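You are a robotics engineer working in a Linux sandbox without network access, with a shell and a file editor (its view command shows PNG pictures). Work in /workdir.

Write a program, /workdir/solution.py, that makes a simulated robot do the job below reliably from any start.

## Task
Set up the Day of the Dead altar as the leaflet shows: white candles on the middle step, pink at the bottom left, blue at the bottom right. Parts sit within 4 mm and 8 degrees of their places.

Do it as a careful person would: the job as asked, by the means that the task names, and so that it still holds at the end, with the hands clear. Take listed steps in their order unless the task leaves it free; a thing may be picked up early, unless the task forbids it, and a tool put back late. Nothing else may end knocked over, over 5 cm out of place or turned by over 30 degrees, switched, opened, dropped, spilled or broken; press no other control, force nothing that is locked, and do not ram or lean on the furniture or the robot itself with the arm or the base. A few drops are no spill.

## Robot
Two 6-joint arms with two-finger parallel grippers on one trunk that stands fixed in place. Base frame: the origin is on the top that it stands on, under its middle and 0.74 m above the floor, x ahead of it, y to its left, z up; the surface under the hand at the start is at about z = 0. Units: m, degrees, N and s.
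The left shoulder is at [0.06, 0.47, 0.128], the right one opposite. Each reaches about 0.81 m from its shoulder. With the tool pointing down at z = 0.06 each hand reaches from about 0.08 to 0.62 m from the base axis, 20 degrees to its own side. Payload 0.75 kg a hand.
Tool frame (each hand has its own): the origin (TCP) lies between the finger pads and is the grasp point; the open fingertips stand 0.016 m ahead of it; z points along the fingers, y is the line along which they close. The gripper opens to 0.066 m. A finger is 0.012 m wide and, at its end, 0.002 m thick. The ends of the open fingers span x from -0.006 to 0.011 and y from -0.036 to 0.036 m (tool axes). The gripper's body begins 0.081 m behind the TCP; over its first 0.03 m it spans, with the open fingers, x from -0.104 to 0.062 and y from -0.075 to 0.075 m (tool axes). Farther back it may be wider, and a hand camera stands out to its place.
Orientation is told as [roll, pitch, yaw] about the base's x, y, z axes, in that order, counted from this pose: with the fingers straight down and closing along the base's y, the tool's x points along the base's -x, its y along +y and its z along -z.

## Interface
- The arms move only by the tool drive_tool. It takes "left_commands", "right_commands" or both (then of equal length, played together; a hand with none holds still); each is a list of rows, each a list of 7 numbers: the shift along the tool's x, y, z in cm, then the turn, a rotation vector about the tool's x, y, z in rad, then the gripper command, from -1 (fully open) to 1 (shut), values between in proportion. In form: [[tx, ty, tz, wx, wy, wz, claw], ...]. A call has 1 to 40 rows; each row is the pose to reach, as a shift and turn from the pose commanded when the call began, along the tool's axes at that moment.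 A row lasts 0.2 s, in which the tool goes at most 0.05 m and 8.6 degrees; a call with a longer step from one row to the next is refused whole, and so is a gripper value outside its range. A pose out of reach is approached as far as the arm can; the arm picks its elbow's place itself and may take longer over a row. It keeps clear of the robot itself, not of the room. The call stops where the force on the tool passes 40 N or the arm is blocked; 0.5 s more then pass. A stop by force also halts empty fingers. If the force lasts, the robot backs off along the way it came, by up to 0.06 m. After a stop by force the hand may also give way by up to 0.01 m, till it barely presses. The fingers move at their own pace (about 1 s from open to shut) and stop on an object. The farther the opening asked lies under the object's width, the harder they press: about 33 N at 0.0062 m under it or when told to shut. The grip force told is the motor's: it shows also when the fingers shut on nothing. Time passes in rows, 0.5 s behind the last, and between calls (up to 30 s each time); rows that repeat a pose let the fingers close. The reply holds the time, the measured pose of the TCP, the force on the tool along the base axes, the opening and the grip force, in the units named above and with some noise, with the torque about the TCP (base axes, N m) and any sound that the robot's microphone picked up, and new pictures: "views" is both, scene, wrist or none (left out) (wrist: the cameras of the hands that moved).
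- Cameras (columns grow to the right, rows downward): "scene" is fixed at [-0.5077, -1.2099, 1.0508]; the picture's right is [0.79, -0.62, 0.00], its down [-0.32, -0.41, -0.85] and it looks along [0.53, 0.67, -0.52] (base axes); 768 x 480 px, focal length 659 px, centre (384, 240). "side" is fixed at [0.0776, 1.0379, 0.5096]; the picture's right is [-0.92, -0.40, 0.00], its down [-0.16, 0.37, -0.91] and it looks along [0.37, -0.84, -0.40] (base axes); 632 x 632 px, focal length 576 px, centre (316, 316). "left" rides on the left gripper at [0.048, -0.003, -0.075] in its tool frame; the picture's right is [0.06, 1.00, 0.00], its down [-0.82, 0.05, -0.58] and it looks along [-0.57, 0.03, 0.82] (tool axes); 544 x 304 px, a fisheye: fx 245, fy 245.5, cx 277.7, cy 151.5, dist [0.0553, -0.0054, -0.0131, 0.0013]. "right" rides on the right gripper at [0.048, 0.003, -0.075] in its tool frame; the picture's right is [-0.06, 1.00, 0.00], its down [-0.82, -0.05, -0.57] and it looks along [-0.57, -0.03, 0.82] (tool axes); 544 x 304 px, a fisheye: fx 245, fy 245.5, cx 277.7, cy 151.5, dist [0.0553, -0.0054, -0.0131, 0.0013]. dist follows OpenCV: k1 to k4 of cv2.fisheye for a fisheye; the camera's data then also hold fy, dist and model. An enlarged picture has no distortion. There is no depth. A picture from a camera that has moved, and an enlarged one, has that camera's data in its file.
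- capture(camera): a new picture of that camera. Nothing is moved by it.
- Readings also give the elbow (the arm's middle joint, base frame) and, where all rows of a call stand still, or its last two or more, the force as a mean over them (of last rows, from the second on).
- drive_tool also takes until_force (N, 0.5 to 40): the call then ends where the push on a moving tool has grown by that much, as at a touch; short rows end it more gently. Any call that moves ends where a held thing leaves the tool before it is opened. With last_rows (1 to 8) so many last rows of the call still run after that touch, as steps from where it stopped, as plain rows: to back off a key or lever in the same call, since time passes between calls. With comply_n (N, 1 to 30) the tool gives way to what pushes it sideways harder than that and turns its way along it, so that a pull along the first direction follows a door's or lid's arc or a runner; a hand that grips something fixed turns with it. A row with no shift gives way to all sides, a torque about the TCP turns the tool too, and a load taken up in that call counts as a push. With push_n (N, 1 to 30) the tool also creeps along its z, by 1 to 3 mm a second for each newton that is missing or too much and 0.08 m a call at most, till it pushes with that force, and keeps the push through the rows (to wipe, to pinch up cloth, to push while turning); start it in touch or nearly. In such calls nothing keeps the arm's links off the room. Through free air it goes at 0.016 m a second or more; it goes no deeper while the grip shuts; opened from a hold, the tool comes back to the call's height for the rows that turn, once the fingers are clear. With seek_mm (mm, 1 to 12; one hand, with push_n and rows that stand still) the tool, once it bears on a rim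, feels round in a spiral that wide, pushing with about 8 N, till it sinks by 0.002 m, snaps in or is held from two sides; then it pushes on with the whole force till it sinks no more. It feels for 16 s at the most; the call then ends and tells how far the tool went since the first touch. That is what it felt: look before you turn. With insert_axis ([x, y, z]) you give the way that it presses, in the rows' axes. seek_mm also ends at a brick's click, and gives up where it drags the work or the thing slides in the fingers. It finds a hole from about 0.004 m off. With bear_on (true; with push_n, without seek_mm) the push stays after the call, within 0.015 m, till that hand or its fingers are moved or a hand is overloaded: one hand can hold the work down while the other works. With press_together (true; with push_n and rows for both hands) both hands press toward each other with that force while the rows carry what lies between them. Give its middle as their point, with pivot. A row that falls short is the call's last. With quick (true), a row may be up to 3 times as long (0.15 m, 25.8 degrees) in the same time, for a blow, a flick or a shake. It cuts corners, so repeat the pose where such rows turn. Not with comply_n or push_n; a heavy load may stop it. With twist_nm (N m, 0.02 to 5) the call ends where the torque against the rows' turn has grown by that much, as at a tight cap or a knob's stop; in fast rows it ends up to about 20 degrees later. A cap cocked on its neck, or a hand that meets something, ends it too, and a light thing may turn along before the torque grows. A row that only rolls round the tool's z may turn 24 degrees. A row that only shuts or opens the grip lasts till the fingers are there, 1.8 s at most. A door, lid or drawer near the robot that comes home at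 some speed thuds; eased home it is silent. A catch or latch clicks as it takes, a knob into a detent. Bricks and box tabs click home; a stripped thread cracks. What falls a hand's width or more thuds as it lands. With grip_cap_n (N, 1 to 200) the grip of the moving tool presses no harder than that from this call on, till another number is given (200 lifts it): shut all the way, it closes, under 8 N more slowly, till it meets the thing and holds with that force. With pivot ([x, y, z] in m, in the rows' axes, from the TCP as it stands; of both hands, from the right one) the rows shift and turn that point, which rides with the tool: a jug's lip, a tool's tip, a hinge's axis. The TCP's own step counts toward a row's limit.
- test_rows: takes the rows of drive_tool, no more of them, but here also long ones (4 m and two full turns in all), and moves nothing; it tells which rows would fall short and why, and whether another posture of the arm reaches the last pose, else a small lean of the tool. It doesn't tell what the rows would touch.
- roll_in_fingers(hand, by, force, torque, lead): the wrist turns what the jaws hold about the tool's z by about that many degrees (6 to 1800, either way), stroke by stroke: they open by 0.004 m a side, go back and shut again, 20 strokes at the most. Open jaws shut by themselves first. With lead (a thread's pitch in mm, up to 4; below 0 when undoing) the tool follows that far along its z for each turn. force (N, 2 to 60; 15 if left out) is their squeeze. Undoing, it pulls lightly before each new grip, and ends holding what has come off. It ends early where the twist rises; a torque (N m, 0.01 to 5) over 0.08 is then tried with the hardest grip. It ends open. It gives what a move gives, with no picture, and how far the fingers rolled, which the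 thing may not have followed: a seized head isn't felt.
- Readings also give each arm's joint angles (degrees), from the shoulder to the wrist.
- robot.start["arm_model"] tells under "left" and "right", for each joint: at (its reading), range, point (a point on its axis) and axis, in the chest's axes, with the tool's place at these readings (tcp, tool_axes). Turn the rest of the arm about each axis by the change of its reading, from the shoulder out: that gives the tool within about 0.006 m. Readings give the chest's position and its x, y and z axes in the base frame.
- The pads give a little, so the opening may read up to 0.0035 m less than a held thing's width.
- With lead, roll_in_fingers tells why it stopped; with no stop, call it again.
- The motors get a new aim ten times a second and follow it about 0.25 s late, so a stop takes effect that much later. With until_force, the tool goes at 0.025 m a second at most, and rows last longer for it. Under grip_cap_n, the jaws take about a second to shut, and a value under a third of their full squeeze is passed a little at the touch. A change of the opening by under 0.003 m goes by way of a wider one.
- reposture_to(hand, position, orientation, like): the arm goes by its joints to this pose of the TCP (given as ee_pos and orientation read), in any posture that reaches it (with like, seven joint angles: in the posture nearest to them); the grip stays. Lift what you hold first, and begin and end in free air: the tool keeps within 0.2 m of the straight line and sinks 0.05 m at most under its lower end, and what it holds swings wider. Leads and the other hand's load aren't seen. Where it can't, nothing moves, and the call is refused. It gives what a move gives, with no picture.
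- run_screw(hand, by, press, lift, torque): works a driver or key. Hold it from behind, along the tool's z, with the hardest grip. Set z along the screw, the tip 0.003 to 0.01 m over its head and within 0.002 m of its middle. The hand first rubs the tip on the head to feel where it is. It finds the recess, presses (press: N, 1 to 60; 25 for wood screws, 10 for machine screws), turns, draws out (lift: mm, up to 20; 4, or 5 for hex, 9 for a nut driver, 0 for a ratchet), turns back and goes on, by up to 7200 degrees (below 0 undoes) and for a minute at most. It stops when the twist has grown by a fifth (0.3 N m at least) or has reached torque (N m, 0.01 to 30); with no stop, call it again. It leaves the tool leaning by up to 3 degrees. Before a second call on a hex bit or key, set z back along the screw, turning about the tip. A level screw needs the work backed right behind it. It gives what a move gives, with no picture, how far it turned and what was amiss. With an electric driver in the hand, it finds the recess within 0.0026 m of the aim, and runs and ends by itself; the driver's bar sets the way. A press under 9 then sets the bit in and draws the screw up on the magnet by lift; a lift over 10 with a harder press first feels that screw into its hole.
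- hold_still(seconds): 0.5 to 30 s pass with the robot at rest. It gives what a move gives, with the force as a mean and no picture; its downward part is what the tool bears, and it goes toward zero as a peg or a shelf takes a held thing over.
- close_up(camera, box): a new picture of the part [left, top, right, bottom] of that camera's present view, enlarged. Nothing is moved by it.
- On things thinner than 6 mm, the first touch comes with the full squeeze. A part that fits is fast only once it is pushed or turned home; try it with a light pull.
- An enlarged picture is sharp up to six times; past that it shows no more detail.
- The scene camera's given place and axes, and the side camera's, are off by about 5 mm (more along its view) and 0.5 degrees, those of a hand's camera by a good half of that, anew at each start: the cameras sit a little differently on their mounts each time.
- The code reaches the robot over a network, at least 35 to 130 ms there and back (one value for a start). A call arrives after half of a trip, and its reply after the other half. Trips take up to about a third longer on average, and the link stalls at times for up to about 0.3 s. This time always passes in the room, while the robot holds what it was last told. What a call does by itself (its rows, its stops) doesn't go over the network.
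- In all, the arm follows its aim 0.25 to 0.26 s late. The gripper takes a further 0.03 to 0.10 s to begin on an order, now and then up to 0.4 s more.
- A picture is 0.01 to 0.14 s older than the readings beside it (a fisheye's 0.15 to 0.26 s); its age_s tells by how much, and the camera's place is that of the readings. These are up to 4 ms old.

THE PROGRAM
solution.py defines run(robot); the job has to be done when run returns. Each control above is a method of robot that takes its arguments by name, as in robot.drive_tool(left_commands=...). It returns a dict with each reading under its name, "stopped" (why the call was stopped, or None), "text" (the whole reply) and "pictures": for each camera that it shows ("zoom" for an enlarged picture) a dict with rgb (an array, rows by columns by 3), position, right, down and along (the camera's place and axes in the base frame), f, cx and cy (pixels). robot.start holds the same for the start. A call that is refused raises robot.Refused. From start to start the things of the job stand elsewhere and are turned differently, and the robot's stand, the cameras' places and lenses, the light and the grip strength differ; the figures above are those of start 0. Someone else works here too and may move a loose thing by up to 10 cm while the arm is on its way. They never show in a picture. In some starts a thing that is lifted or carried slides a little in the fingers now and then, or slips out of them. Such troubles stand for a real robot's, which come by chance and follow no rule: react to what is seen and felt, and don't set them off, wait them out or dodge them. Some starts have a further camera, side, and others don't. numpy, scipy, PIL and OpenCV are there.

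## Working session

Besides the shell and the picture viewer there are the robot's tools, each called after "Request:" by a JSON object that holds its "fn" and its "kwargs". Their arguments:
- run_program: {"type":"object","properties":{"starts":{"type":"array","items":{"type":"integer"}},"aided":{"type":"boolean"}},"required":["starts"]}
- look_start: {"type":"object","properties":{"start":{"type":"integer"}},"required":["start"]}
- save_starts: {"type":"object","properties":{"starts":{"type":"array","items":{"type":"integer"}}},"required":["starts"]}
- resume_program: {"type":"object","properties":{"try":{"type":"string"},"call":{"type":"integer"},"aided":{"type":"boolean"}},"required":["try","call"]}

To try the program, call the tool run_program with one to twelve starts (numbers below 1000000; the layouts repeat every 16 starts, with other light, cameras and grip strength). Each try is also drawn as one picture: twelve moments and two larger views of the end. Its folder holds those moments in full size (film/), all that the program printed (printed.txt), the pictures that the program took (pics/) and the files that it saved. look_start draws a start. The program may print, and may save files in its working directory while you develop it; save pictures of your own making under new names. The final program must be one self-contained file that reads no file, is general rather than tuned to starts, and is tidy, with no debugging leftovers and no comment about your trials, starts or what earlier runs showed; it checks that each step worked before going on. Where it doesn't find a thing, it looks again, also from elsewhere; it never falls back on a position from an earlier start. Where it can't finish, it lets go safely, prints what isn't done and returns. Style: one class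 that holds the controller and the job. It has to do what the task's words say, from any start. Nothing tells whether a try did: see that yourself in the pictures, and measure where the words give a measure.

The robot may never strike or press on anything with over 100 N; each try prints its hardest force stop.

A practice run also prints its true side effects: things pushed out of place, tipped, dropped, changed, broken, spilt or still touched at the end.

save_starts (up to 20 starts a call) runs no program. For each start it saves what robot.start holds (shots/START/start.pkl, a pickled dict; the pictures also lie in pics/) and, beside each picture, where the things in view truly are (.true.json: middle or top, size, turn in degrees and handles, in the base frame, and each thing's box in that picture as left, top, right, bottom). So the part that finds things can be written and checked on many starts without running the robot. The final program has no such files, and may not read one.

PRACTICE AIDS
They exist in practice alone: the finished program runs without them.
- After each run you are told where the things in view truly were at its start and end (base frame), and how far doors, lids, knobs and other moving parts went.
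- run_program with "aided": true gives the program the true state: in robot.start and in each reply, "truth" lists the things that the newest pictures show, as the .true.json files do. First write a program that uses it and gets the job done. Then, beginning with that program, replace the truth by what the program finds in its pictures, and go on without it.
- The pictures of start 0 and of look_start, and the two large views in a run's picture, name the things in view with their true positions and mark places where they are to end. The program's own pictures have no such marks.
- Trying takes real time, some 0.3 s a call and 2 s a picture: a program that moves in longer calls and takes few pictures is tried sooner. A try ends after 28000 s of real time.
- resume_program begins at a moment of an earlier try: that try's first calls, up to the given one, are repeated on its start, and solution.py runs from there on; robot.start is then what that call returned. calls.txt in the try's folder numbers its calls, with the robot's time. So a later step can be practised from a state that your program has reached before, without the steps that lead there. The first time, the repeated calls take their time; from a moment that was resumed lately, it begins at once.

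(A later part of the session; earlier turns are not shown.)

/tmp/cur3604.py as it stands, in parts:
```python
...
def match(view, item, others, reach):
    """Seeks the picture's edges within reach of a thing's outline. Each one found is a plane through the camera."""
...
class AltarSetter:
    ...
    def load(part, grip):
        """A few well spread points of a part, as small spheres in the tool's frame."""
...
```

```bash
cd /workdir/dev; cat > /tmp/v.py <<'E'
import pickle,numpy as np
np.set_printoptions(precision=1,suppress=True,linewidth=220)
D=pickle.load(open('/workdir/runs/012_start16/out.pkl','rb'))
for m in dict(D):
    X=np.array([x for k,x in D if k==m])-D[0][1]; print(m); print(X[:,:3].T)
E
python /tmp/v.py
```

```text
zero
[[0.  0.1 0.2 0.2 0.3 0.3 0.4 0.4 0.6 0.6 0.7 0.7]
 [0.  0.1 0.1 0.1 0.1 0.1 0.1 0.1 0.3 0.3 0.3 0.3]
 [0.  0.1 0.2 0.2 0.2 0.3 0.3 0.3 0.3 0.3 0.3 0.3]]
tiny
[[ 0.8  0.8  0.8  0.9  0.9  0.9  1.   1.   1.   1.   1.1  1.1]
 [ 0.3  0.3  0.3  0.3  0.4  0.4  0.4  0.4  0.4  0.4  0.4  0.4]
 [ 0.2  0.2  0.2  0.2  0.1  0.1  0.1  0.1  0.   0.   0.  -0.1]]
small
[[ 1.1  1.1  1.1  1.2  1.3  1.3  1.3  1.3  1.3  1.4  1.6  1.6]
 [ 0.4  0.5  0.7  0.7  0.7  0.8  0.8  0.9  0.9  0.9  0.8  0.8]
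 [-0.1 -0.2 -0.2 -0.2 -0.4 -0.5 -0.6 -0.7 -0.7 -0.7 -0.8 -1. ]]
small1
[[ 1.6  1.6  1.6  1.6  1.6  1.8  1.8  1.8  1.8  1.8  1.8  1.8]
 [ 0.8  0.8  0.8  0.9  0.9  0.9  0.9  0.9  0.9  0.9  0.9  0.9]
 [-1.1 -1.2 -1.2 -1.3 -1.3 -1.2 -1.2 -1.3 -1.2 -1.2 -1.2 -1.2]]
loop
[[ 3.3  3.7  3.9  3.7  4.6  4.6  4.3  4.3  3.8  4.1  4.2  4.1]
 [ 1.   1.   1.   1.2  1.2  1.1  1.3  1.2  1.2  1.4  1.2  1.1]
 [-5.9 -5.6 -7.6 -3.9 -6.7 -7.6 -5.6 -8.8 -8.7 -7.1 -9.2 -7.1]]
looplong
[[ 3.7  4.   3.8  3.5  4.3  4.2  3.8  3.6  3.5  3.9  3.8  4. ]
 [ 1.3  1.3  1.3  1.4  1.2  1.2  1.5  1.5  1.5  1.5  1.4  1.4]
 [-5.8 -8.1 -6.9 -4.3 -7.2 -7.4 -7.8 -8.3 -6.8 -7.6 -7.1 -6.1]]
stepx
[[ 3.9  3.9  3.7  3.7  2.9  2.8  2.8  2.7  2.6  2.5  2.4  1.3  1.2  0.3  0.2  0.1  0.1 -0.6 -0.7 -0.8]
 [ 1.4  1.4  1.4  1.4  1.4  1.4  1.4  1.4  1.4  1.4  1.3  1.3  1.4  1.3  1.3  1.3  1.3  1.4  1.4  1.4]
 [-6.1 -6.1 -9.  -8.9 -9.1 -9.  -9.  -8.9 -8.9 -8.8 -8.7 -8.9 -8.8 -9.3 -9.2 -9.1 -9.4 -9.4 -9.3 -9.1]]
stepy
[[-0.8 -1.9 -1.9 -2.3 -2.4 -2.4 -2.4 -2.4 -2.3 -2.4 -2.4 -2.5 -2.6 -2.6 -2.6 -2.7 -2.7 -2.7 -2.8 -2.8]
 [ 1.4  1.5  1.5  1.5  1.6  1.6  1.5  1.9  2.7  2.8  2.8  3.9  3.9  4.   4.1  5.5  5.5  5.5  5.7  6.9]
 [-9.  -9.  -8.9 -8.9 -8.8 -8.6 -8.4 -8.2 -8.2 -8.  -7.9 -8.  -7.9 -7.8 -7.7 -7.5 -7.3 -7.2 -7.1 -6.9]]
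```

```bash
cd /workdir/dev; cat > st.py <<'E'
import sys,re,glob,numpy as np
np.set_printoptions(precision=1,suppress=True,linewidth=220)
D={}
for f in sorted(sum([glob.glob(f'/workdir/runs/{r}_start*/notes.txt') for r in sys.argv[1:]],[])):
    kind=None
    for l in open(f):
        m=re.match(r'\d+ \d+ move (?:\w+ )?(\w+) (left|right)',l)
        if m: kind=m.group(1); first=True
        m=re.match(r'\d+ \d+ +(before grasp|measure|placed|width|at grasp) (.*)',l)
        if m:
            x=[float(a) for a in re.findall(r'-?\d+\.?\d*|nan',m.group(2))]; k=m.group(1)
            if k=='measure': k+='' if first else '2'; first=False
            D.setdefault(kind,{}).setdefault(k,[]).append(x)
for kind,d in D.items():
    g=lambda k:np.array(d.get(k,[[0]*7])); q=lambda k:'%d/%d'%(np.nanmin(g(k)[:,0])*100,np.nanmedian(g(k)[:,0])*100)
    print(kind,len(g('width')),'q',q('before grasp'),q('measure'),q('placed'),'w',g('width')[:,0].min(),g('width')[:,0].max(),'pre',abs(g('before grasp')[:,1:4]).max(0),'inhand',abs(g('measure')[:,1:7]).max(0),'placed z',np.percentile(g('placed')[:,3],[0,50,100]),'xy/tilt',abs(g('placed')[:,[1,2,4,5]]).max(0))
E
python st.py 010; grep -E "back|seek" ../runs/010_start23/notes.txt | cut -c1-120| tr -s ' '; grep register ../runs/010_start17/notes.txt | head -24 | tr -s ' '
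```

```text
arch 3 q 14/79 84/88 44/49 w 8.2 9.7 pre [0.4 1.3 0.6] inhand [0.6 0.3 0.8 0.8 0.5 0.3] placed z [-7.3 -6.8 -5.8] xy/tilt [5.9 0.6 1.4 0.6]
cross 6 q 91/97 67/81 59/67 w 11.0 15.0 pre [1.4 1.9 0.9] inhand [0.5 0.2 2.5 0.9 1.  0.7] placed z [-0.6  0.3  3.7] xy/tilt [0.3 0.4 0.1 1.3]
vase 8 q 88/96 64/71 78/91 w 42.8 44.0 pre [1.3 1.  1.4] inhand [1.3 0.4 2.2 0.5 1.7 0.7] placed z [-0.2 -0.1  0.1] xy/tilt [0.8 1.4 0.5 0.9]
marigold 4 q 26/88 43/44 0/41 w 5.5 8.4 pre [2.3 0.9 0.2] inhand [3.1 0.3 4.8 0.3 7.2 0.4] placed z [0.  1.4 3.8] xy/tilt [10.5  2.3  2.1  0.6]
ring 3 q 86/92 74/77 87/87 w 10.9 12.1 pre [0.7 0.8 0.6] inhand [2.1 0.9 1.6 2.1 3.9 0.9] placed z [1.8 2.  2.2] xy/tilt [1.3 0.7 0.1 0.3]
bowl 4 q 88/93 74/79 77/90 w 3.2 4.4 pre [0.3 0.3 0.5] inhand [1.2 1.5 1.1 5.3 1.3 1.3] placed z [-4.8  2.7  3.2] xy/tilt [1.9 2.5 2.4 1.6]
candlestick 13 q 0/95 51/78 71/85 w 28.2 29.1 pre [1.9 1.4 0.6] inhand [2.7 1.5 2.3 3.  8.7 0.7] placed z [-2.1  0.3  2.1] xy/tilt [1.8 3.  3.3 3.6]
candle 16 q 61/93 60/77 28/72 w 16.6 16.8 pre [1.4 0.9 0.7] inhand [2.9 0.5 2.4 1.1 3.5 0.6] placed z [-3.8  0.7  2.2] xy/tilt [2.  4.  1.9 3.4]
plate 4 q 95/98 87/92 95/98 w 2.2 2.6 pre [0.8 1.2 0.8] inhand [0.6 0.8 0.7 1.2 0.9 1.8] placed z [0.1 0.1 0.3] xy/tilt [1.6 1.6 0.4 0.5]
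tamal 5 q 91/95 64/84 80/90 w 32.2 32.6 pre [0.3 0.6 0.6] inhand [0.8 0.2 0.6 1.  0.8 0.8] placed z [1.2 2.2 3.9] xy/tilt [1.4 1.8 0.9 1.7]
61 169 seek rack 1 [0.79 0.6 0.48 0.36 0.35]
61 169 seek arch 1 [0.58 0.58]
61 169 seek block 1 [0.91 0.39 0.29 0.18 0.14]
61 169 seek leaflet 1 [0.91 0.49 0.06]
61 169 seek cross 1 [0.91 0. ]
61 169 seek pink candle 1 [0.69 0.05 0. 0. 0. 0. 0. 0. ]
61 169 seek blue candle 1 [0.89 0.12 0.08 0. 0. 0. 0. 0. ]
61 169 seek white candle 2 [0.89 0.87 0.03 0.01 0.01 0. 0. 0. ]
61 169 seek plate 1 [0.99 0.14 0.12 0.1 0.07]
61 169 seek bowl 1 [0.68 0.16 0.13 0.11 0.08]
61 169 seek vase 2 [0.86 0.81 0. ]
61 169 seek ring 1 [0.79]
61 169 seek marigold 2 [0.85 0.76 0.46 0.4 0.39 0.38 0.36]
61 169 seek tamal 1 [0.88 0.28 0.21]
61 169 seek candlestick 4 [0.85 0.8 0.75 0.74 0.37 0.22 0.21 0.21 0.14 0.13 0.11]
61 169 back plate [ 149.39 -151.46 11.28] -9.67 -9.73
61 169 back bowl [ 253.69 -346.89 21.35] -6.53 -6.53
61 169 back vase [ 62.9 243.99 30.39] -6.47 -6.47
61 169 back vase [389.79 191.24 29.55] -6.43 -6.43
61 169 back ring [643.61 -75.85 8.63] -inf -inf
61 169 back marigold [ 563.81 -194.63 13.77] -25.55 -25.55
61 169 back marigold [ 366.34 -378.39 13.65] -10.82 -10.82
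61 169 back tamal [251.89 321.76 13.6 ] -7.00 -7.00
61 169 back candlestick [276.84 181.05 22.42] -6.34 -6.34
61 169 back candlestick [405.49 473.41 23.04] -6.35 -6.35
61 169 back candlestick [146.74 252.2 23.49] -6.46 -6.46
61 169 back candlestick [148.38 349.75 23.59] -7.38 -7.38
9 19 register left 0.91 [21.83 -5.42 3.18 -0.79 -4.16 -1.07]
11 24 register left 0.91 [-7.35 -0.93 -0.42 -0.02 0.62 0.27]
13 31 register left 0.87 [-1.68 0.24 1.66 -0.06 0.01 0.08]
15 36 register left 0.85 [-1.03 -0.06 0.31 0.02 0.06 0.04]
17 40 register left 0.86 [ 0.11 0.02 0.51 0.01 0.03 -0.05]
19 49 register left 0.97 [ 0.04 0.17 0.3 0.02 0.01 -0.02]
21 56 register left 0.96 [ 0.89 0.95 -1.28 0.23 -0.14 -0.04]
23 61 register left 0.68 [ 0.29 -0.53 0.35 -0.11 0.04 0.05]
25 67 register left 0.71 [-0.18 1.36 0.15 0.27 -0.01 0.04]
29 74 register left 0.07 [ 0.04 0.28 -0.15 0. -0.06 0. ]
31 78 register left 0.92 [ 0.27 0.4 -0.5 0.03 -0.03 0.1 ]
35 96 register right 0.99 [-15.94 -4.01 2.92 -1.38 2.01 0.51]
37 101 register right 0.97 [ 0.71 0.24 -0.16 0.13 -0.02 0.12]
39 108 register right 0.93 [ 3.97 -1.16 0.82 0.09 -0.23 -0.25]
41 113 register right 0.94 [ 0.3 0.01 -0.27 0.07 0.01 -0.09]
43 117 register right 0.93 [ 0.66 0.03 -0.11 0. 0. -0.04]
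45 125 register right 0.98 [-0.3 0.16 0.23 -0.04 0.03 -0. ]
47 131 register right 0.94 [-1.11 0.88 -1.35 0.09 0.14 0.09]
49 136 register right 0.83 [ 0.49 0.44 -0.49 0.03 -0.07 -0.07]
51 142 register right 0.91 [ 0.32 2.83 -0.52 0.36 0.02 0.15]
57 158 register right 0.98 [-0.56 -0.34 0.11 -0.03 0.05 0.05]
62 202 register left 0.62 [-0.19 -0.01 -0.74 -0. -0.01 -0.04]
68 215 register right 0.97 [ 0.38 -0.1 -0.24 0.03 -0.05 -0.02]
71 218 register right 0.97 [ 0.47 0.03 -0.24 -0.01 -0.04 -0.04]
```

View /workdir/runs/010_start16/film.png

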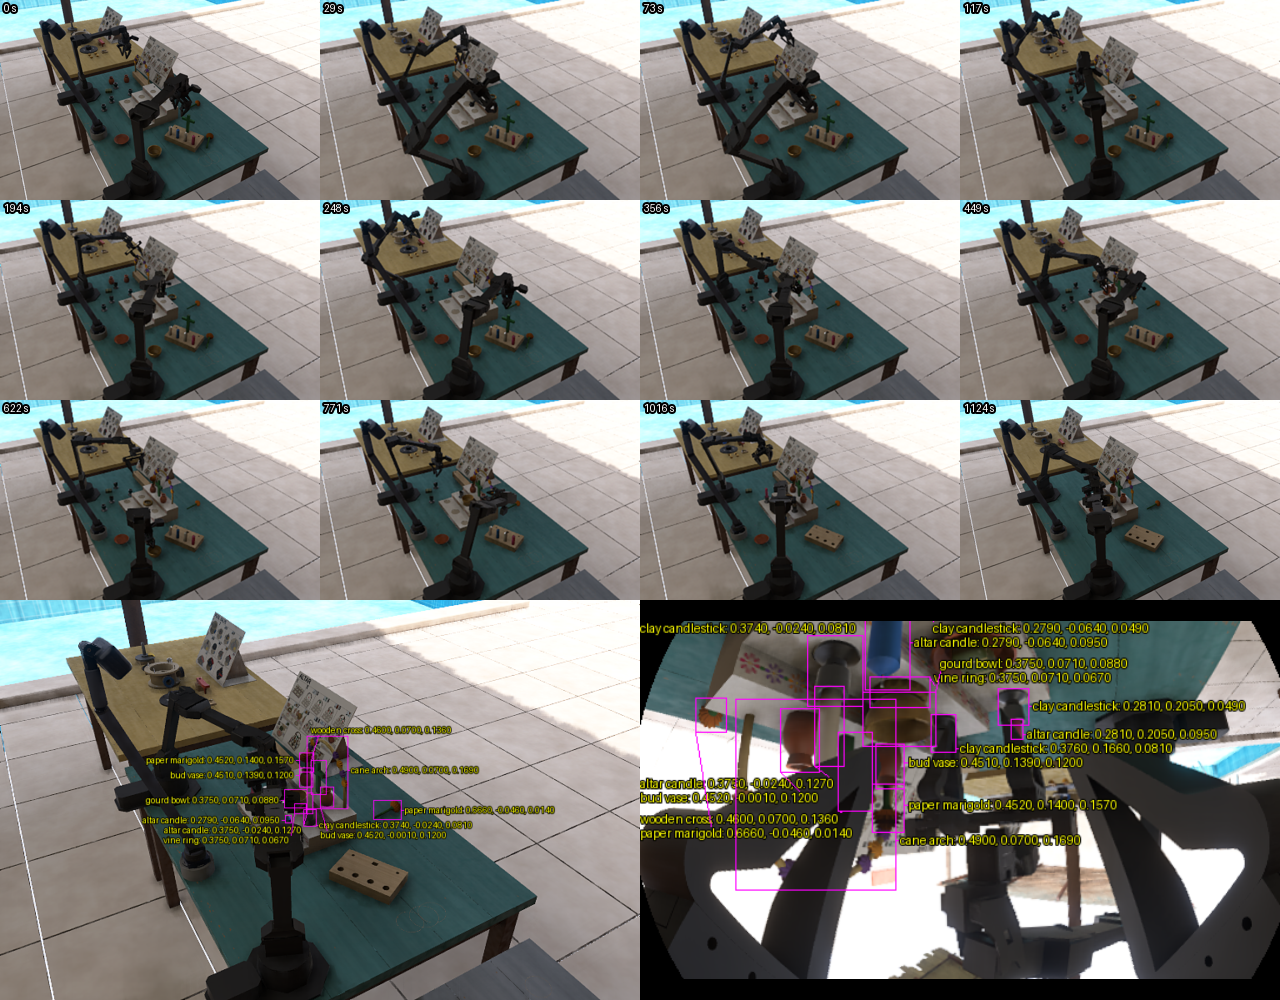

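```bash
cd /workdir/dev; wc -l src/*.py *.py; cat build.sh; cat src/p1_geometry.py
```

```text
   305 src/p1_geometry.py
   263 src/p2_vision.py
   233 src/p3_motion.py
   203 src/p4_seeing.py
   120 src/p5_planning.py
   129 src/p6_handling.py
   117 src/p7_job.py
    20 a1.py
    10 a10.py
    13 a11.py
    14 a12.py
     8 a2.py
    18 a3.py
    13 a4.py
    13 a5.py
    27 a6.py
    12 a7.py
     9 a8.py
    26 a9.py
    99 dv.py
    31 e1.py
    27 e2.py
    30 e3.py
    25 e4.py
    20 ed.py
    20 fake.py
    24 g0.py
    58 kin0.py
    14 lg.py
     4 m.py
    10 mont.py
    26 r1.py
    13 r2.py
     6 sn.py
    16 st.py
     8 t0.py
    25 t1.py
     5 t2.py
    15 t3.py
    15 t4.py
     6 t5.py
    11 t6.py
    68 tail.py
     7 truth.py
    72 v0.py
    36 x1.py
    19 x2.py
  2263 total
cd /workdir/dev; cat src/p*.py tail.py > ../solution.py; echo "_RESUME = '$1'" >> ../solution.py; python -m py_compile ../solution.py
"""Sets up the Day of the Dead altar with two arms. Lengths are in millimetres."""
from functools import cache
from types import SimpleNamespace as Record

import cv2
import numpy as np
from numpy.linalg import inv, norm
from scipy.optimize import least_squares
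from scipy.sparse.csgraph import dijkstra
from scipy.spatial import ConvexHull, cKDTree
from scipy.spatial.distance import cdist
from scipy.spatial.transform import Rotation

# ------------------------------------------------------------------ poses

DEG = np.pi / 180
DOWN = np.diag([-1., 1, -1, 1])
UP = np.array([0., 0, 1])


def shift(x=0., y=0., z=0.):
    """Translations as 4 x 4 matrices."""
    offset = np.stack(np.broadcast_arrays(x, y, z), -1)
    pose = np.tile(np.eye(4), offset.shape[:-1] + (1, 1))
    pose[..., :3, 3] = offset
    return pose


def turn(axis, angle):
    """Rotations about the axis "x", "y" or "z" as 4 x 4 matrices."""
    i, j = {"x": (1, 2), "y": (2, 0), "z": (0, 1)}[axis]
    pose = np.tile(np.eye(4), np.shape(angle) + (1, 1))
    pose[..., i, i] = pose[..., j, j] = np.cos(angle)
    pose[..., j, i] = np.sin(angle)
    pose[..., i, j] = -pose[..., j, i]
    return pose


def twist(step):
    """Poses from shifts and rotation vectors."""
    pose = shift(*step.T[:3])
    pose[..., :3, :3] = Rotation.from_rotvec(step[..., 3:]).as_matrix()
    return pose


def untwist(pose):
    """Shifts and rotation vectors from poses."""
    return np.hstack([pose[..., :3, 3], Rotation.from_matrix(pose[..., :3, :3]).as_rotvec()])


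def apply(pose, points):
    """Points carried by a pose, or by each of many poses."""
    offset = pose[..., None, :3, 3] if np.ndim(points) > 1 else pose[..., :3, 3]
    return points @ np.swapaxes(pose[..., :3, :3], -1, -2) + offset


def unit(vectors):
    return vectors / (norm(vectors, axis=-1, keepdims=True) + 1e-12)


def dot(a, b):
    return np.einsum("...i,...i", a, b)


def combos(*axes):
    """Every combination of the given values, as one flat array per axis."""
    return [values.ravel() for values in np.meshgrid(*axes, indexing="ij")]


def around(count):
    return np.arange(count) * 2 * np.pi / count


def eased(count):
    """Steps from nothing to one that begin and end gently."""
    return (1 - np.cos(np.linspace(0, np.pi, count + 1)[1:])) / 2


# ------------------------------------------------------------------ shapes

def solid(points, colour, hollow=False):
    """A convex piece with its face planes, samples of its edges and points on its skin."""
    points = np.asarray(points, float)
    hull = ConvexHull(points)
    normals, corners = hull.equations[:, :3], points[hull.simplices]
    centre = (points.min(0) + points.max(0)) / 2
    radius = norm(points - centre, axis=1).max()
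    face, slot = np.nonzero((hull.neighbors > np.arange(len(normals))[:, None])
                            & (dot(normals[:, None], normals[hull.neighbors]) < .99999))
    start, end = corners[face, (slot + 1) % 3], corners[face, (slot + 2) % 3]
    counts = np.ceil(norm(end - start, axis=1) / np.clip(radius / 25, 2.5, 8)).astype(int)
    edges = np.stack([start, (end - start) / counts[:, None], normals[face],
                      normals[hull.neighbors[face, slot]]], 1).repeat(counts, 0)
    edges[:, 0] += edges[:, 1] * np.concatenate([np.arange(n) + .5 for n in counts])[:, None]
    area = norm(np.cross(corners[:, 1] - corners[:, 0], corners[:, 2] - corners[:, 0]), axis=1) / 2
    area *= ~(hollow & (normals[:, 2] > .999))
    random = np.random.default_rng(0)
    drawn = random.choice(len(area), int(area.sum() / np.clip(radius / 8, 5, 25)), p=area / area.sum())
    skin = np.einsum("ij,ijk->ik", random.dirichlet([1, 1, 1], len(drawn)), corners[drawn])
    return Record(planes=np.unique(hull.equations.round(5), axis=0), corners=points[hull.vertices],
                  edges=edges, skin=skin, centre=centre, radius=radius, colour=colour, volume=hull.volume)


def shape(*pieces, marks=(), rough=.25):
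    """A rigid shape made of convex pieces; the real surface strays from them by about rough."""
    corners = np.vstack([piece.corners for piece in pieces])
    centre = (corners.min(0) + corners.max(0)) / 2
    return Record(pieces=pieces, corners=corners, rough=rough,
                  centre=centre, radius=norm(corners - centre, axis=1).max(),
                  centres=np.array([piece.centre for piece in pieces]),
                  radii=np.array([piece.radius for piece in pieces]),
                  edges=np.vstack([piece.edges for piece in (*pieces, *marks)]),
                  colours=np.concatenate([[piece.colour] * len(piece.edges) for piece in (*pieces, *marks)]),
                  skin=np.vstack([piece.skin for piece in pieces]))


def mark(corners, colour):
    """The rim of a hollow in a level face, as edges that show from anywhere above it."""
    steps = (np.roll(corners, -1, 0) - corners).repeat(2, 0) / 2
    points = corners.repeat(2, 0) + steps * np.resize([.6, 1.4], len(steps))[:, None]
    outward = np.cross(unit(steps), UP) / 4
    return Record(edges=np.stack([points, steps, outward + UP, outward - UP], 1), colour=colour)


def box(xs, ys, zs):
    return np.stack(combos(xs, ys, zs), 1)


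def lathe(*profile, sides=36):
    """The corners of a body turned about z from (radius, height) pairs."""
    grow = 1 + (np.pi / sides) ** 2 / 4
    return apply(turn("z", around(sides)), np.array([(r * grow, 0, z) for r, z in profile])).reshape(-1, 3)


def ball(centre, radius):
    slopes = np.linspace(-75, 75, 6) * DEG
    return lathe(*zip(radius * np.cos(slopes), radius * np.sin(slopes)), sides=12) + centre


def hoop(radius, half_width, half_height, angles):
    """The corners of each stretch of a tube that is bent about z."""
    section = np.c_[radius + half_width * np.cos(around(12)), np.zeros(12), half_height * np.sin(around(12))]
    sections = apply(turn("z", angles), section)
    return [np.vstack(pair) for pair in zip(sections, sections[1:])]


def beads(start, end, count):
    """A row of spheres, each as x, y, z and radius."""
    return np.linspace(start, end, count)


TABLE, WHITE, BEIGE, BLACK, CLAY, STRAW, WOOD, ORANGE, GREEN, OLIVE, PINK, BLUE, PURPLE, WAX = range(14)

STEPS = ((0, 100, 30), (100, 190, 62), (190, 275, 94))  # front, back and height of each step
SEATS = {  # the hollows in the altar: x, y and z of the one on the left or in the middle, and its radius
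    "arch": (260, 120, 94, 5.6), "vase": (222, 70, 94, 20.3), "middle": (145, 95, 62, 22.5),
    "ring": (145, 0, 62, 33.5), "bottom": (50, 135, 30, 22.5), "plate": (50, 0, 30, 28.4)}
SLOT = np.array([230, 0, 94])
RIMS = [mark(lathe((radius, z), sides=int(radius / 3) + 8) + (x, side, 0), BLACK if name == "arch" else BEIGE)
        for name, (x, y, z, radius) in SEATS.items() for side in {y, -y}]
RIMS.append(mark(SLOT + np.array([(1, 1, 0), (-1, 1, 0), (-1, -1, 0), (1, -1, 0)]) * (6.3, 8.3, 0), BLACK))
BOW = shift(z=96) @ turn("z", 90 * DEG) @ turn("x", 90 * DEG)
SHEET = turn("y", 30 * DEG)
SHAPES = {
    "altar": shape(*[solid(box((front, back), (-170, 170), (0, top)), WHITE) for front, back, top in STEPS], marks=RIMS),
    "block": shape(solid(box((-60, 60), (-100, 100), (0, 34)), WOOD)),
    "rack": shape(solid(box((-25, 25), (-135, 135), (0, 41)), WOOD)),
    "leaflet": shape(solid(apply(SHEET, box((0, 3), (-210, 210), (8, 304))), WHITE)),
    "arch": shape(*[solid(lathe((5.4, 0), (5.4, 96), sides=16) + (0, y, 0), STRAW) for y in (-120, 120)],
                  *[solid(apply(BOW, stretch), STRAW) for stretch in hoop(120, 5.4, 5.4, np.linspace(0, np.pi, 13))],
                  *[solid(ball(0, 13) * (.7, 1, 1) + apply(BOW @ turn("z", angle * DEG), [120, 0, 0]),
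                          ORANGE if angle % 2 else PURPLE)
                    for angle in (15, 30, 45, 60, 120, 135, 150, 165)]),
    "cross": shape(solid(box((-6, 6), (-8, 8), (0, 156)), GREEN), solid(box((-6, 6), (-40, 40), (111, 127)), GREEN)),
    "vase": shape(solid(lathe((18, 0), (20.4, 9), (22.2, 24.5), (19, 38), (12, 47)), CLAY),
                  solid(lathe((12, 47), (15, 58)), CLAY)),
    "marigold": shape(solid(lathe((4.5, 0), (4.5, 84), sides=16), GREEN),
                      solid(lathe((7.5, 81), (20, 91), (20, 97), (12, 105), (3, 108), sides=16), ORANGE)),
    "ring": shape(*[solid(stretch + (0, 0, 7.5), STRAW)
                    for stretch in hoop(26.5, 5.4, 7.2, np.linspace(0, 2 * np.pi, 21))], rough=.7),
    "bowl": shape(solid(lathe((12, 0), (16, 2), (32.5, 16), (37.6, 30), (39, 42)), STRAW, hollow=True)),
    "candlestick": shape(solid(lathe((21, 0), (21, 4), (10, 12)), BLACK), solid(lathe((10, 12), (10, 18)), BLACK),
                         solid(lathe((10, 18), (13.8, 22), (15.3, 44)), BLACK)),
    **{name: shape(solid(lathe((8.9, 0), (8.9, 85), (3, 92), sides=24), colour))
       for name, colour in (("white candle", WAX), ("pink candle", PINK), ("blue candle", BLUE))},
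    "plate": shape(solid(lathe((27, 0), (27, 5)), CLAY), solid(lathe((29, 5), (44, 22)), CLAY, hollow=True)),
    "tamal": shape(solid(np.vstack([box((-17, 17), (-17, 17), (5, 19)), box((-12, 12), (-25, 25), (5, 19)),
                                    box((-11, 11), (-20, 20), (0, 24))]), OLIVE), rough=.7),
}
ROUND = ("vase", "marigold", "ring", "bowl", "candlestick", "white candle", "pink candle", "blue candle", "plate")
TOPPLING = ("arch", "cross", "vase", "candlestick", "white candle", "pink candle", "blue candle")
HOLES = {"arch": ("rack", [(0, 0)]), "cross": ("block", [(40, 0)]),
         "candle": ("block", [(-35, y) for y in (-75, -25, 25, 75)])}

LEAFLET = (  # each step's part, the earlier step that it rests on, its place there, and how deep it goes in
    ("arch", None, (260, 0, 70), 24), ("cross", None, (230, 0, 70), 24),
    ("vase", None, (222, 70, 91), 3), ("vase", None, (222, -70, 91), 3),
    ("marigold", 2, (0, 0, 4), 54), ("marigold", 3, (0, 0, 4), 54),
    ("ring", None, (145, 0, 59), 3), ("bowl", 6, (0, 0, 5), 10),
    ("candlestick", None, (145, 95, 59), 3), ("candlestick", None, (145, -95, 59), 3),
    ("candlestick", None, (50, 135, 27), 3), ("candlestick", None, (50, -135, 27), 3),
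    ("white candle", 8, (0, 0, 22), 22), ("white candle", 9, (0, 0, 22), 22),
    ("pink candle", 10, (0, 0, 22), 22), ("blue candle", 11, (0, 0, 22), 22),
    ("plate", None, (50, 0, 27), 3), ("tamal", 16, (0, 0, 8), 14))
STOCK = {"rack": 1, "arch": 1, "block": 1, "leaflet": 1, "cross": 1, "pink candle": 1, "blue candle": 1, "white candle": 2,
         "plate": 1, "bowl": 1, "vase": 2, "ring": 1, "marigold": 2, "tamal": 1, "candlestick": 4}
GRASPS = {  # the point between the pads, the jaws' yaw and slants there, the width, the depth of the bite, a handicap
    "arch": [((0, 0, 216), 90, (-45, -30, -15, 0, 15, 30, 45), 11, 13, 0)],
    "cross": [((0, 0, z), 90, [0], 12, 11, handicap) for z, handicap in ((142, 0), (119, 0), (85, 1))]
    + [((0, 0, z), 0, [0], 16, 10, 1) for z in (143, 85)],
    "vase": [((0, 0, 25), 0, [0], 44, 8, 0), ((0, 0, 50), 0, [0], 29, 8, 2)],
    "marigold": [((0, 0, z), 0, [0], 9, 8, (66 - z) / 5) for z in (66, 58, 50, 42)],
    "ring": [((0, 26.5, 8), 0, (-30, -15, 0, 15, 30), 12, 5, 0)],
    "bowl": [((0, 37, 36), 0, [-7], 6, 7, 0)],
    "candlestick": [((0, 0, 33), 0, [0], 30, 8, 0)],
    "candle": [((0, 0, z), 0, [0], 18, 9, 0) for z in (72, 58, 44)],
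    "plate": [((0, 38.5, 17.5), 0, (-49, -40), 4, 6, 0)],
    "tamal": [((0, 0, 12), 90, [0], 34, 6, 0)]}


def family(kind):
    return kind.split()[-1]


def symmetries(kind):
    return turn("z", around(24 if kind in ROUND else 2))


def lying(form):
    """The pose in which a shape lies on its side, centred over the origin."""
    poses = turn("y", np.arange(60, 121) * DEG) @ shift(*-form.centre)
    heights = -apply(poses, form.corners)[..., 2].min(1)
    dips = np.flatnonzero((heights[1:-1] <= heights[:-2]) & (heights[1:-1] <= heights[2:])) + 1
    best = dips[heights[dips].argmin()]
    return shift(z=heights[best]) @ poses[best]


# ------------------------------------------------------------------ the arms

UPPER_ARM, FOREARM, HAND = np.hypot(300, 60), 300, 199.7
BEND = np.arctan2(60, 300)
JOINT_LOW = np.array([-120, -75, 22, -150, 14, -163]) * DEG
JOINT_HIGH = np.array([120, 66, 165, 150, 121, 163]) * DEG
FRICTION = np.array([.12, .75, .38, .14, .17, .14]) * DEG  # by how much each joint trails its command
OPEN = 66
PADS = np.array([2.7, 0, 8])  # where the fingers hold a thing, in the tool's frame

FINGER_BEADS = np.vstack([beads((3, 1.5, 14.5, 1.5), (2, 4, 4, 3.5), 4), beads((2, 5.5, -1, 4), (0, 15, -35, 9), 5),
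                          beads((-1, 1.5, 14.5, 1.5), (-16, 12, -48, 8), 8),
                          beads((7, 1.5, 14.5, 1.5), (22, 12, -48, 8), 8), [(0, 15, -62, 17)]])
LINK_BEADS = (  # spheres that fill the upper arm, the forearm and the hand
    [beads((0, 0, 130, 42), (0, 0, 290, 42), 4)],
    [beads((0, 0, 0, 50), (0, 0, 200, 36), 6), beads((0, 0, 235, 38), (0, 0, 300, 42), 3)],
    [beads((0, -62, -86, 19), (0, 62, -86, 19), 8), beads((-22, -25, -88, 17), (-22, 25, -88, 17), 3),
     beads((22, -25, -88, 17), (22, 25, -88, 17), 3), beads((35, 0, -95, 18), (52, 0, -83, 15), 2),
     beads((-92, 0, -115, 29), (-12, 0, -115, 29), 5), beads((0, 0, -145, 38), (0, 0, -190, 42), 2)])
LINKS = [shape(*[solid(np.vstack([ball(bead[:3], bead[3]) for bead in row[[0, -1]]]), BLACK) for row in rows])
         for rows in LINK_BEADS]
FINGER = np.vstack([box((-2, 8), (0, 2), [16]), box((-7, 12), (1.3, 9), [0]), box((-18, 19), (4, 23), [-30]),
                    box((-24, 30), (5, 26), [-48]), box((-18, 20), (7, 26), [-73])])
FINGERS = {side: shape(solid(FINGER * (1, side, 1), BLACK)) for side in (1, -1)}
PEDESTAL = shape(solid(lathe((105, -128), (105, -112), sides=12), BLACK),
                 solid(lathe((75, -112), (72, -45), (55, 30), sides=12), BLACK),
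                 solid(box((-200, -60), (-50, 50), (-128, -50)), BLACK))
MAST = shape(solid(lathe((45, 0), (45, 50), (25, 80), sides=12), BLACK),
             solid(np.vstack([ball((-10, 0, 80), 26), ball((-170, 0, 580), 32)]), BLACK),
             solid(ball((-135, 0, 670), 85), BLACK))


def hand_beads(opening):
    fingers = FINGER_BEADS + (0, opening / 2, 0, 0)
    return np.vstack([*LINK_BEADS[2], fingers, fingers * (1, -1, 1, 1)])


def frames(joints):
    """Poses of the upper arm, the forearm and the tool, seen from the shoulder."""
    waist, shoulder, elbow, roll, wrist, spin = np.moveaxis(joints, -1, 0)
    upper = turn("z", waist) @ turn("y", shoulder)
    fore = upper @ shift(60, 0, 300) @ turn("y", elbow)
    return upper, fore, fore @ shift(z=FOREARM) @ turn("z", roll) @ turn("y", wrist) @ turn("z", spin) @ shift(z=HAND)


def forward(joints):
    return frames(joints)[2]


def inverse(tool):
    """Joint angles for tool poses seen from the shoulder; beyond reach the elbow comes out straight."""
    x, y, z = np.moveaxis(tool[..., :3, 3] - HAND * tool[..., :3, 2], -1, 0)
    bend = np.arccos(np.clip((x * x + y * y + z * z - UPPER_ARM ** 2 - FOREARM ** 2) / (2 * UPPER_ARM * FOREARM), -1, 1))
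    lean = np.arctan2(np.hypot(x, y), z) - np.arctan2(FOREARM * np.sin(bend), UPPER_ARM + FOREARM * np.cos(bend))
    waist = np.arctan2(y, x)
    wrist = turn("y", -lean - bend) @ turn("z", -waist) @ tool
    return np.stack([waist, lean - BEND, bend + BEND, np.arctan2(wrist[..., 1, 2], wrist[..., 0, 2]),
                     np.arccos(np.clip(wrist[..., 2, 2], -1, 1)), np.arctan2(wrist[..., 2, 1], -wrist[..., 2, 0])], -1)


def sag(joints):
    """How far the arm's weight pulls each joint beyond its command."""
    upper, fore = np.sin(joints[..., 1] + BEND), np.sin(joints[..., 1] + joints[..., 2])
    angles = np.zeros_like(joints)
    angles[..., 1], angles[..., 2] = .7 * upper + .55 * fore, .6 * fore
    return angles * DEG
```

```bash
cd /workdir/dev; cat src/p3_motion.py
```

```text
# ------------------------------------------------------------------ the job

SAFE = 25  # clearance kept on the way from one place to another
ROOMY = 16  # clearance that is ample while taking hold or letting go
BACK = 45  # how far the hand backs off along its fingers
RISE = 65  # how far a part is lifted before it is carried
RUN_UP = np.array([.35, -.9, -.6, .6, .6, .6]) * DEG  # a small swing that frees every joint from its friction
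DETOUR = {"cross": -15, "marigold": -18, "candle": -25}  # the worth of passing a part to the other hand
HOME = np.array([0, -45, 90, 0, 100, 0]) * DEG
TRAVEL = np.array([450, 450, 350, 130, 180, 90])  # roughly how far the hand goes for a radian of each joint
MIDDLE = np.array([330, 40])  # the middle of the working area
ARM_DOUBT = np.r_[np.array([4, 1.5, 1.5, 3.5, 2, 2]) * DEG,  # how far joint readings, base and camera mount may be off
                  25, 25, 2, np.array([.4, .4, .1]) * DEG, 3, 3, 3, np.full(3, .35 * DEG)]
ARM_SCATTER = np.r_[.35, .35, .3, np.full(3, .06 * DEG)]


class AltarSetter:
    """Finds the parts, plans the arms' moves and sets the altar up in the leaflet's order."""

    def __init__(self, robot):
        self.robot = robot
        self.random = np.random.default_rng(0)
        self.cameras = {name: Record(lens=picture, pose=self.camera_pose(picture), white=np.full(3, 5.3))
                        for name, picture in robot.start["pictures"].items()}
        self.arms = [Record(name=name, side=side, shoulder=shift(60, 470 * side, 128), base=shift(60, 470 * side, 128),
                            offsets=np.zeros(6), trim=np.zeros(6), opening=OPEN, held=None, sightings=[], errors=np.zeros(18))
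                     for name, side in (("left", 1), ("right", -1))]
        self.read(robot.start)
        for arm in self.arms:
            arm.mount = arm.given_mount = inv(self.tool(arm)) @ self.cameras[arm.name].pose
        self.table = Record(pose=shift(*MIDDLE), half=np.array([380, 580]))
        self.altar = None
        self.things = []
        self.views = []
        self.floor = 280
        self.whim = 0
        self.tasks = [Record(kind=kind, base=base, spot=spot, depth=depth, part=None) for kind, base, spot, depth in LEAFLET]

    def log(self, *a): getattr(self.robot, "note", lambda *a: None)(self, *a)  #D
    # -------------------------------------------------------------- the robot's state

    @staticmethod
    def camera_pose(picture):
        axes = np.stack([picture["right"], picture["down"], picture["along"]], 1)
        return twist(np.r_[np.multiply(picture["position"], 1000), Rotation.from_matrix(axes).as_rotvec()])

    def read(self, reply):
        for arm in self.arms:
            rotation = Rotation.from_euler("xyz", reply[arm.name + "_orientation"], degrees=True)
            pose = twist(np.r_[np.multiply(reply[arm.name + "_ee_pos"], 1000), rotation.as_rotvec()]) @ DOWN
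            arm.reading = inverse(inv(arm.shoulder) @ pose)
            arm.width = reply[arm.name + "_width"] * 1000
            if arm.held:
                arm.held.pose = self.tool(arm) @ arm.grip

    def other(self, arm):
        return self.arms[arm is self.arms[0]]

    @staticmethod
    def joints(arm):
        return arm.reading + arm.offsets

    def tool(self, arm):
        return arm.base @ forward(self.joints(arm))

    @staticmethod
    def reach(arm, tools):
        """Joint angles for tool poses, and whether the arm can take them."""
        joints = inverse(inv(arm.base) @ tools)
        return joints, ((joints > JOINT_LOW) & (joints < JOINT_HIGH)).all(-1)

    @staticmethod
    def links(arm, joints, width):
        poses = [arm.base @ pose for pose in frames(joints)]
        return ([thing("link", pose, form) for pose, form in zip(poses, LINKS)]
                + [thing("finger", poses[2] @ shift(y=side * width / 2), form) for side, form in FINGERS.items()])

    def stand(self):
        return [thing("mast", np.eye(4), MAST)] + [thing("pedestal", arm.base, PEDESTAL) for arm in self.arms]

    # -------------------------------------------------------------- moving

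    def obstacles(self, arm=None, ignored=(), ghosts=()):
        """The skins of the things, and for an arm also of the other arm, ready for distance queries."""
        body = self.stand() + list(ghosts)
        if arm:
            other, ignored = self.other(arm), (arm.held, *ignored)
            body += self.links(other, self.joints(other), other.width)
        skins = [apply(item.pose, item.shape.skin) for item in self.others(*ignored)]
        return cKDTree(np.vstack(skins + [apply(item.pose, item.shape.skin[::4]) for item in body]), balanced_tree=False)

    def clearance(self, arm, joints, obstacles, hand, floor=0, limit=SAFE + 5, tips=1):
        """The least distance from the arm, with the spheres of its hand, to anything else, up to a limit.

        Gaps at the fingertips and the load count so many times as tips says.
        """
        groups = [np.vstack(rows) for rows in LINK_BEADS[:2]] + [hand]
        upper, fore, tool = [apply(arm.base @ pose, group[:, :3]) for pose, group in zip(frames(joints), groups)]
        centres, radii = np.concatenate([upper, fore, tool], 1), np.vstack(groups)[:, 3]
        gaps = centres[..., 2].copy()
        gaps[:, len(groups[0]):] -= floor
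        for chosen in (radii < 5, (radii >= 5) & (radii < 20), radii >= 20):
            nearest = obstacles.query(centres[:, chosen], distance_upper_bound=radii[chosen].max() + limit)[0]
            gaps[:, chosen] = np.minimum(gaps[:, chosen], nearest)
        own = norm(tool[:, ::2, None] - upper[:, None], axis=-1).min(2) - hand[::2, 3] - radii[0]
        return np.minimum(((gaps - radii) * np.where(radii < 5, tips, 1)).min(1), np.minimum(own.min(1), limit))

    @staticmethod
    def load(part, grip):
        """A few well spread points of a part, as small spheres in the tool's frame."""
        points = np.vstack([part.shape.corners, part.shape.skin[::5]])
        chosen, gaps = [], np.full(len(points), np.inf)
        for _ in range(50):
            chosen.append(points[gaps.argmax()])
            gaps = np.minimum(gaps, norm(points - chosen[-1], axis=1))
        return np.insert(apply(grip, np.array(chosen)), 3, 1, 1)

    def hand(self, arm):
        """Spheres that fill a hand and what it holds."""
        if arm.held:
            return np.vstack([hand_beads(arm.width), self.load(arm.held, arm.grip)])
        return hand_beads(arm.opening)

    def route(self, arm, goal):
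        """Joint angles by way of which the arm gets to the goal without coming near anything."""
        room = self.obstacles(arm), self.hand(arm), self.floor
        ends = np.array([arm.aim + arm.offsets, goal])
        margins = self.clearance(arm, ends, *room)

        def clear(start, end, safe):
            path = np.linspace(start, end, int(norm((end - start) * TRAVEL) / 12) + 2)
            wanted = (margins - 2 + norm((path[:, None] - ends) * TRAVEL, axis=2) * safe / 150).min(1)
            return (self.clearance(arm, path, *room) > np.minimum(wanted, safe)).all()

        if clear(*ends, SAFE):
            return ends
        for count, safe in ((60, SAFE), (200, SAFE), (400, SAFE / 3)):
            lifts = np.vstack([np.outer([15, 40, 80, 140], UP), self.random.normal((0, 0, 50), 45, (count // 6, 3))])
            raised = self.reach(arm, shift(*lifts.T)[:, None] @ arm.base @ forward(ends))[0].reshape(-1, 6)
            strewn = np.linspace(*ends, count) + self.random.normal((0, -20, 0, 0, 0, 0), 22, (count, 6)) * DEG
            nodes = np.clip(np.vstack([raised, strewn]), JOINT_LOW, JOINT_HIGH)
            nodes = np.vstack([ends, nodes[self.clearance(arm, nodes, *room) > safe / 2]])
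            cost = norm((nodes[:, None] - nodes) * TRAVEL, axis=2) + 40
            checked = set()
            for _ in range(3 * count):
                lengths, before = dijkstra(cost, indices=1, return_predecessors=True)
                if np.isinf(lengths[0]):
                    break
                chain = [0]
                while chain[-1] != 1:
                    chain.append(before[chain[-1]])
                for a, b in zip(chain, chain[1:]):
                    if (a, b) not in checked and not clear(nodes[a], nodes[b], safe):
                        cost[a, b] = cost[b, a] = np.inf
                        break
                    checked.add((a, b))
                else:
                    return nodes[chain]
        raise RuntimeError("no free way for the %s arm" % arm.name)

    def anchor(self, arm):
        """Commands the pose that the hand has, so that the commanded pose is known again."""
        arm.aim, arm.lead = arm.reading, np.zeros(6)
        arm.command = arm.reading - sag(arm.reading)
        pose = arm.shoulder @ forward(arm.command) @ DOWN
        angles = Rotation.from_matrix(pose[:3, :3]).as_euler("xyz", degrees=True)
        self.read(self.robot.reposture_to(hand=arm.name, position=(pose[:3, 3] / 1000).tolist(),
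                                          orientation=angles.tolist()))

    def drive(self, arm, commands, **options):
        """Sends joint commands as rows, and makes sure that the arm followed and still has its load."""
        for first in range(0, len(commands), 40):
            chunk = np.array(commands[first:first + 40])
            steps = untwist(inv(forward(arm.command)) @ forward(chunk))
            rows = np.c_[steps[:, :3] / 10, steps[:, 3:], np.full(len(steps), 1 - 2 * arm.opening / OPEN)]
            reply = self.robot.drive_tool(**{arm.name + "_commands": rows.tolist()}, **options)
            arm.command = chunk[-1]
            self.read(reply)
            trouble = reply["stopped"]
            if arm.held and arm.width < max(arm.held_width - 9, .5):
                trouble = "the %s slipped out" % arm.held.kind
                self.things, arm.held = self.others(arm.held), None
            if not trouble and np.abs(arm.reading - arm.command).max() > 5 * DEG:
                trouble = "it did not follow"
            if trouble:
                self.anchor(arm)
                raise RuntimeError("the %s arm stopped: %s" % (arm.name, trouble))

    def follow(self, arm, path, rest=2):
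        """Takes the arm through joint angles, commanding ahead of them by its sag and friction."""
        commands = []
        for aim in path - arm.offsets:
            arm.lead = np.clip(arm.lead + 8 * (aim - arm.aim), -FRICTION, FRICTION)
            arm.aim = aim
            commands.append(aim - sag(aim) + arm.lead + arm.trim)
        self.drive(arm, commands + commands[-1:] * rest)

    def travel(self, arm, goal):
        """Goes to joint angles by a free way, slowing down at each bend."""
        path, stops, arm.trim = [], self.route(arm, goal), np.zeros(6)
        for start, end in zip(stops, stops[1:]):
            poses = forward(np.linspace(start, end, 11))
            steps = untwist(inv(poses[:-1]) @ poses[1:])
            rows = max(norm(steps[:, :3], axis=1).max() / 42, norm(steps[:, 3:], axis=1).max() / (7 * DEG),
                       np.abs(end - start).max() / (80 * DEG))
            path.append(start + np.outer(eased(int(rows * 16) + 3), end - start))
        self.follow(arm, np.vstack(path))

    def glide(self, arm, *goals, pace=10):
        """Takes the tool straight from pose to pose, by about pace millimetres a row."""
        poses = [arm.base @ forward(arm.aim + arm.offsets)]
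        for goal in goals:
            step = untwist(inv(poses[-1]) @ goal)
            rows = int(max(norm(step[:3]) / pace, norm(step[3:]) / (3 * DEG))) + 2
            poses += list(poses[-1] @ twist(np.outer(eased(rows), step)))
        self.follow(arm, np.clip(self.reach(arm, np.array(poses[1:]))[0], JOINT_LOW, JOINT_HIGH))

    def settle(self, arm, goal, points, tolerance):
        """Comes to a tool pose again and again, learning from each miss, till points of the tool lie over their places."""
        joints = self.reach(arm, goal)[0]
        for _ in range(7):
            error = apply(self.tool(arm), points) - apply(goal, points)
            self.log("   settle", error.ravel(), (self.joints(arm) - joints) / DEG)  #D
            if (norm(error * (1, 1, .25), axis=1) < tolerance).all():
                break
            arm.trim = np.clip(arm.trim + .8 * (joints - self.joints(arm)), -DEG, DEG)
            self.follow(arm, joints + np.outer([.6, 1, 1, .6, .25, 0], RUN_UP))

    def set_jaws(self, arm, opening, **options):
        """Opens or shuts the fingers while the arm stays where it is, without pushing."""
        arm.opening, arm.aim, arm.lead = opening, arm.reading, np.zeros(6)
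        self.drive(arm, [arm.aim - sag(arm.aim) + arm.trim] * 7, **options)
```

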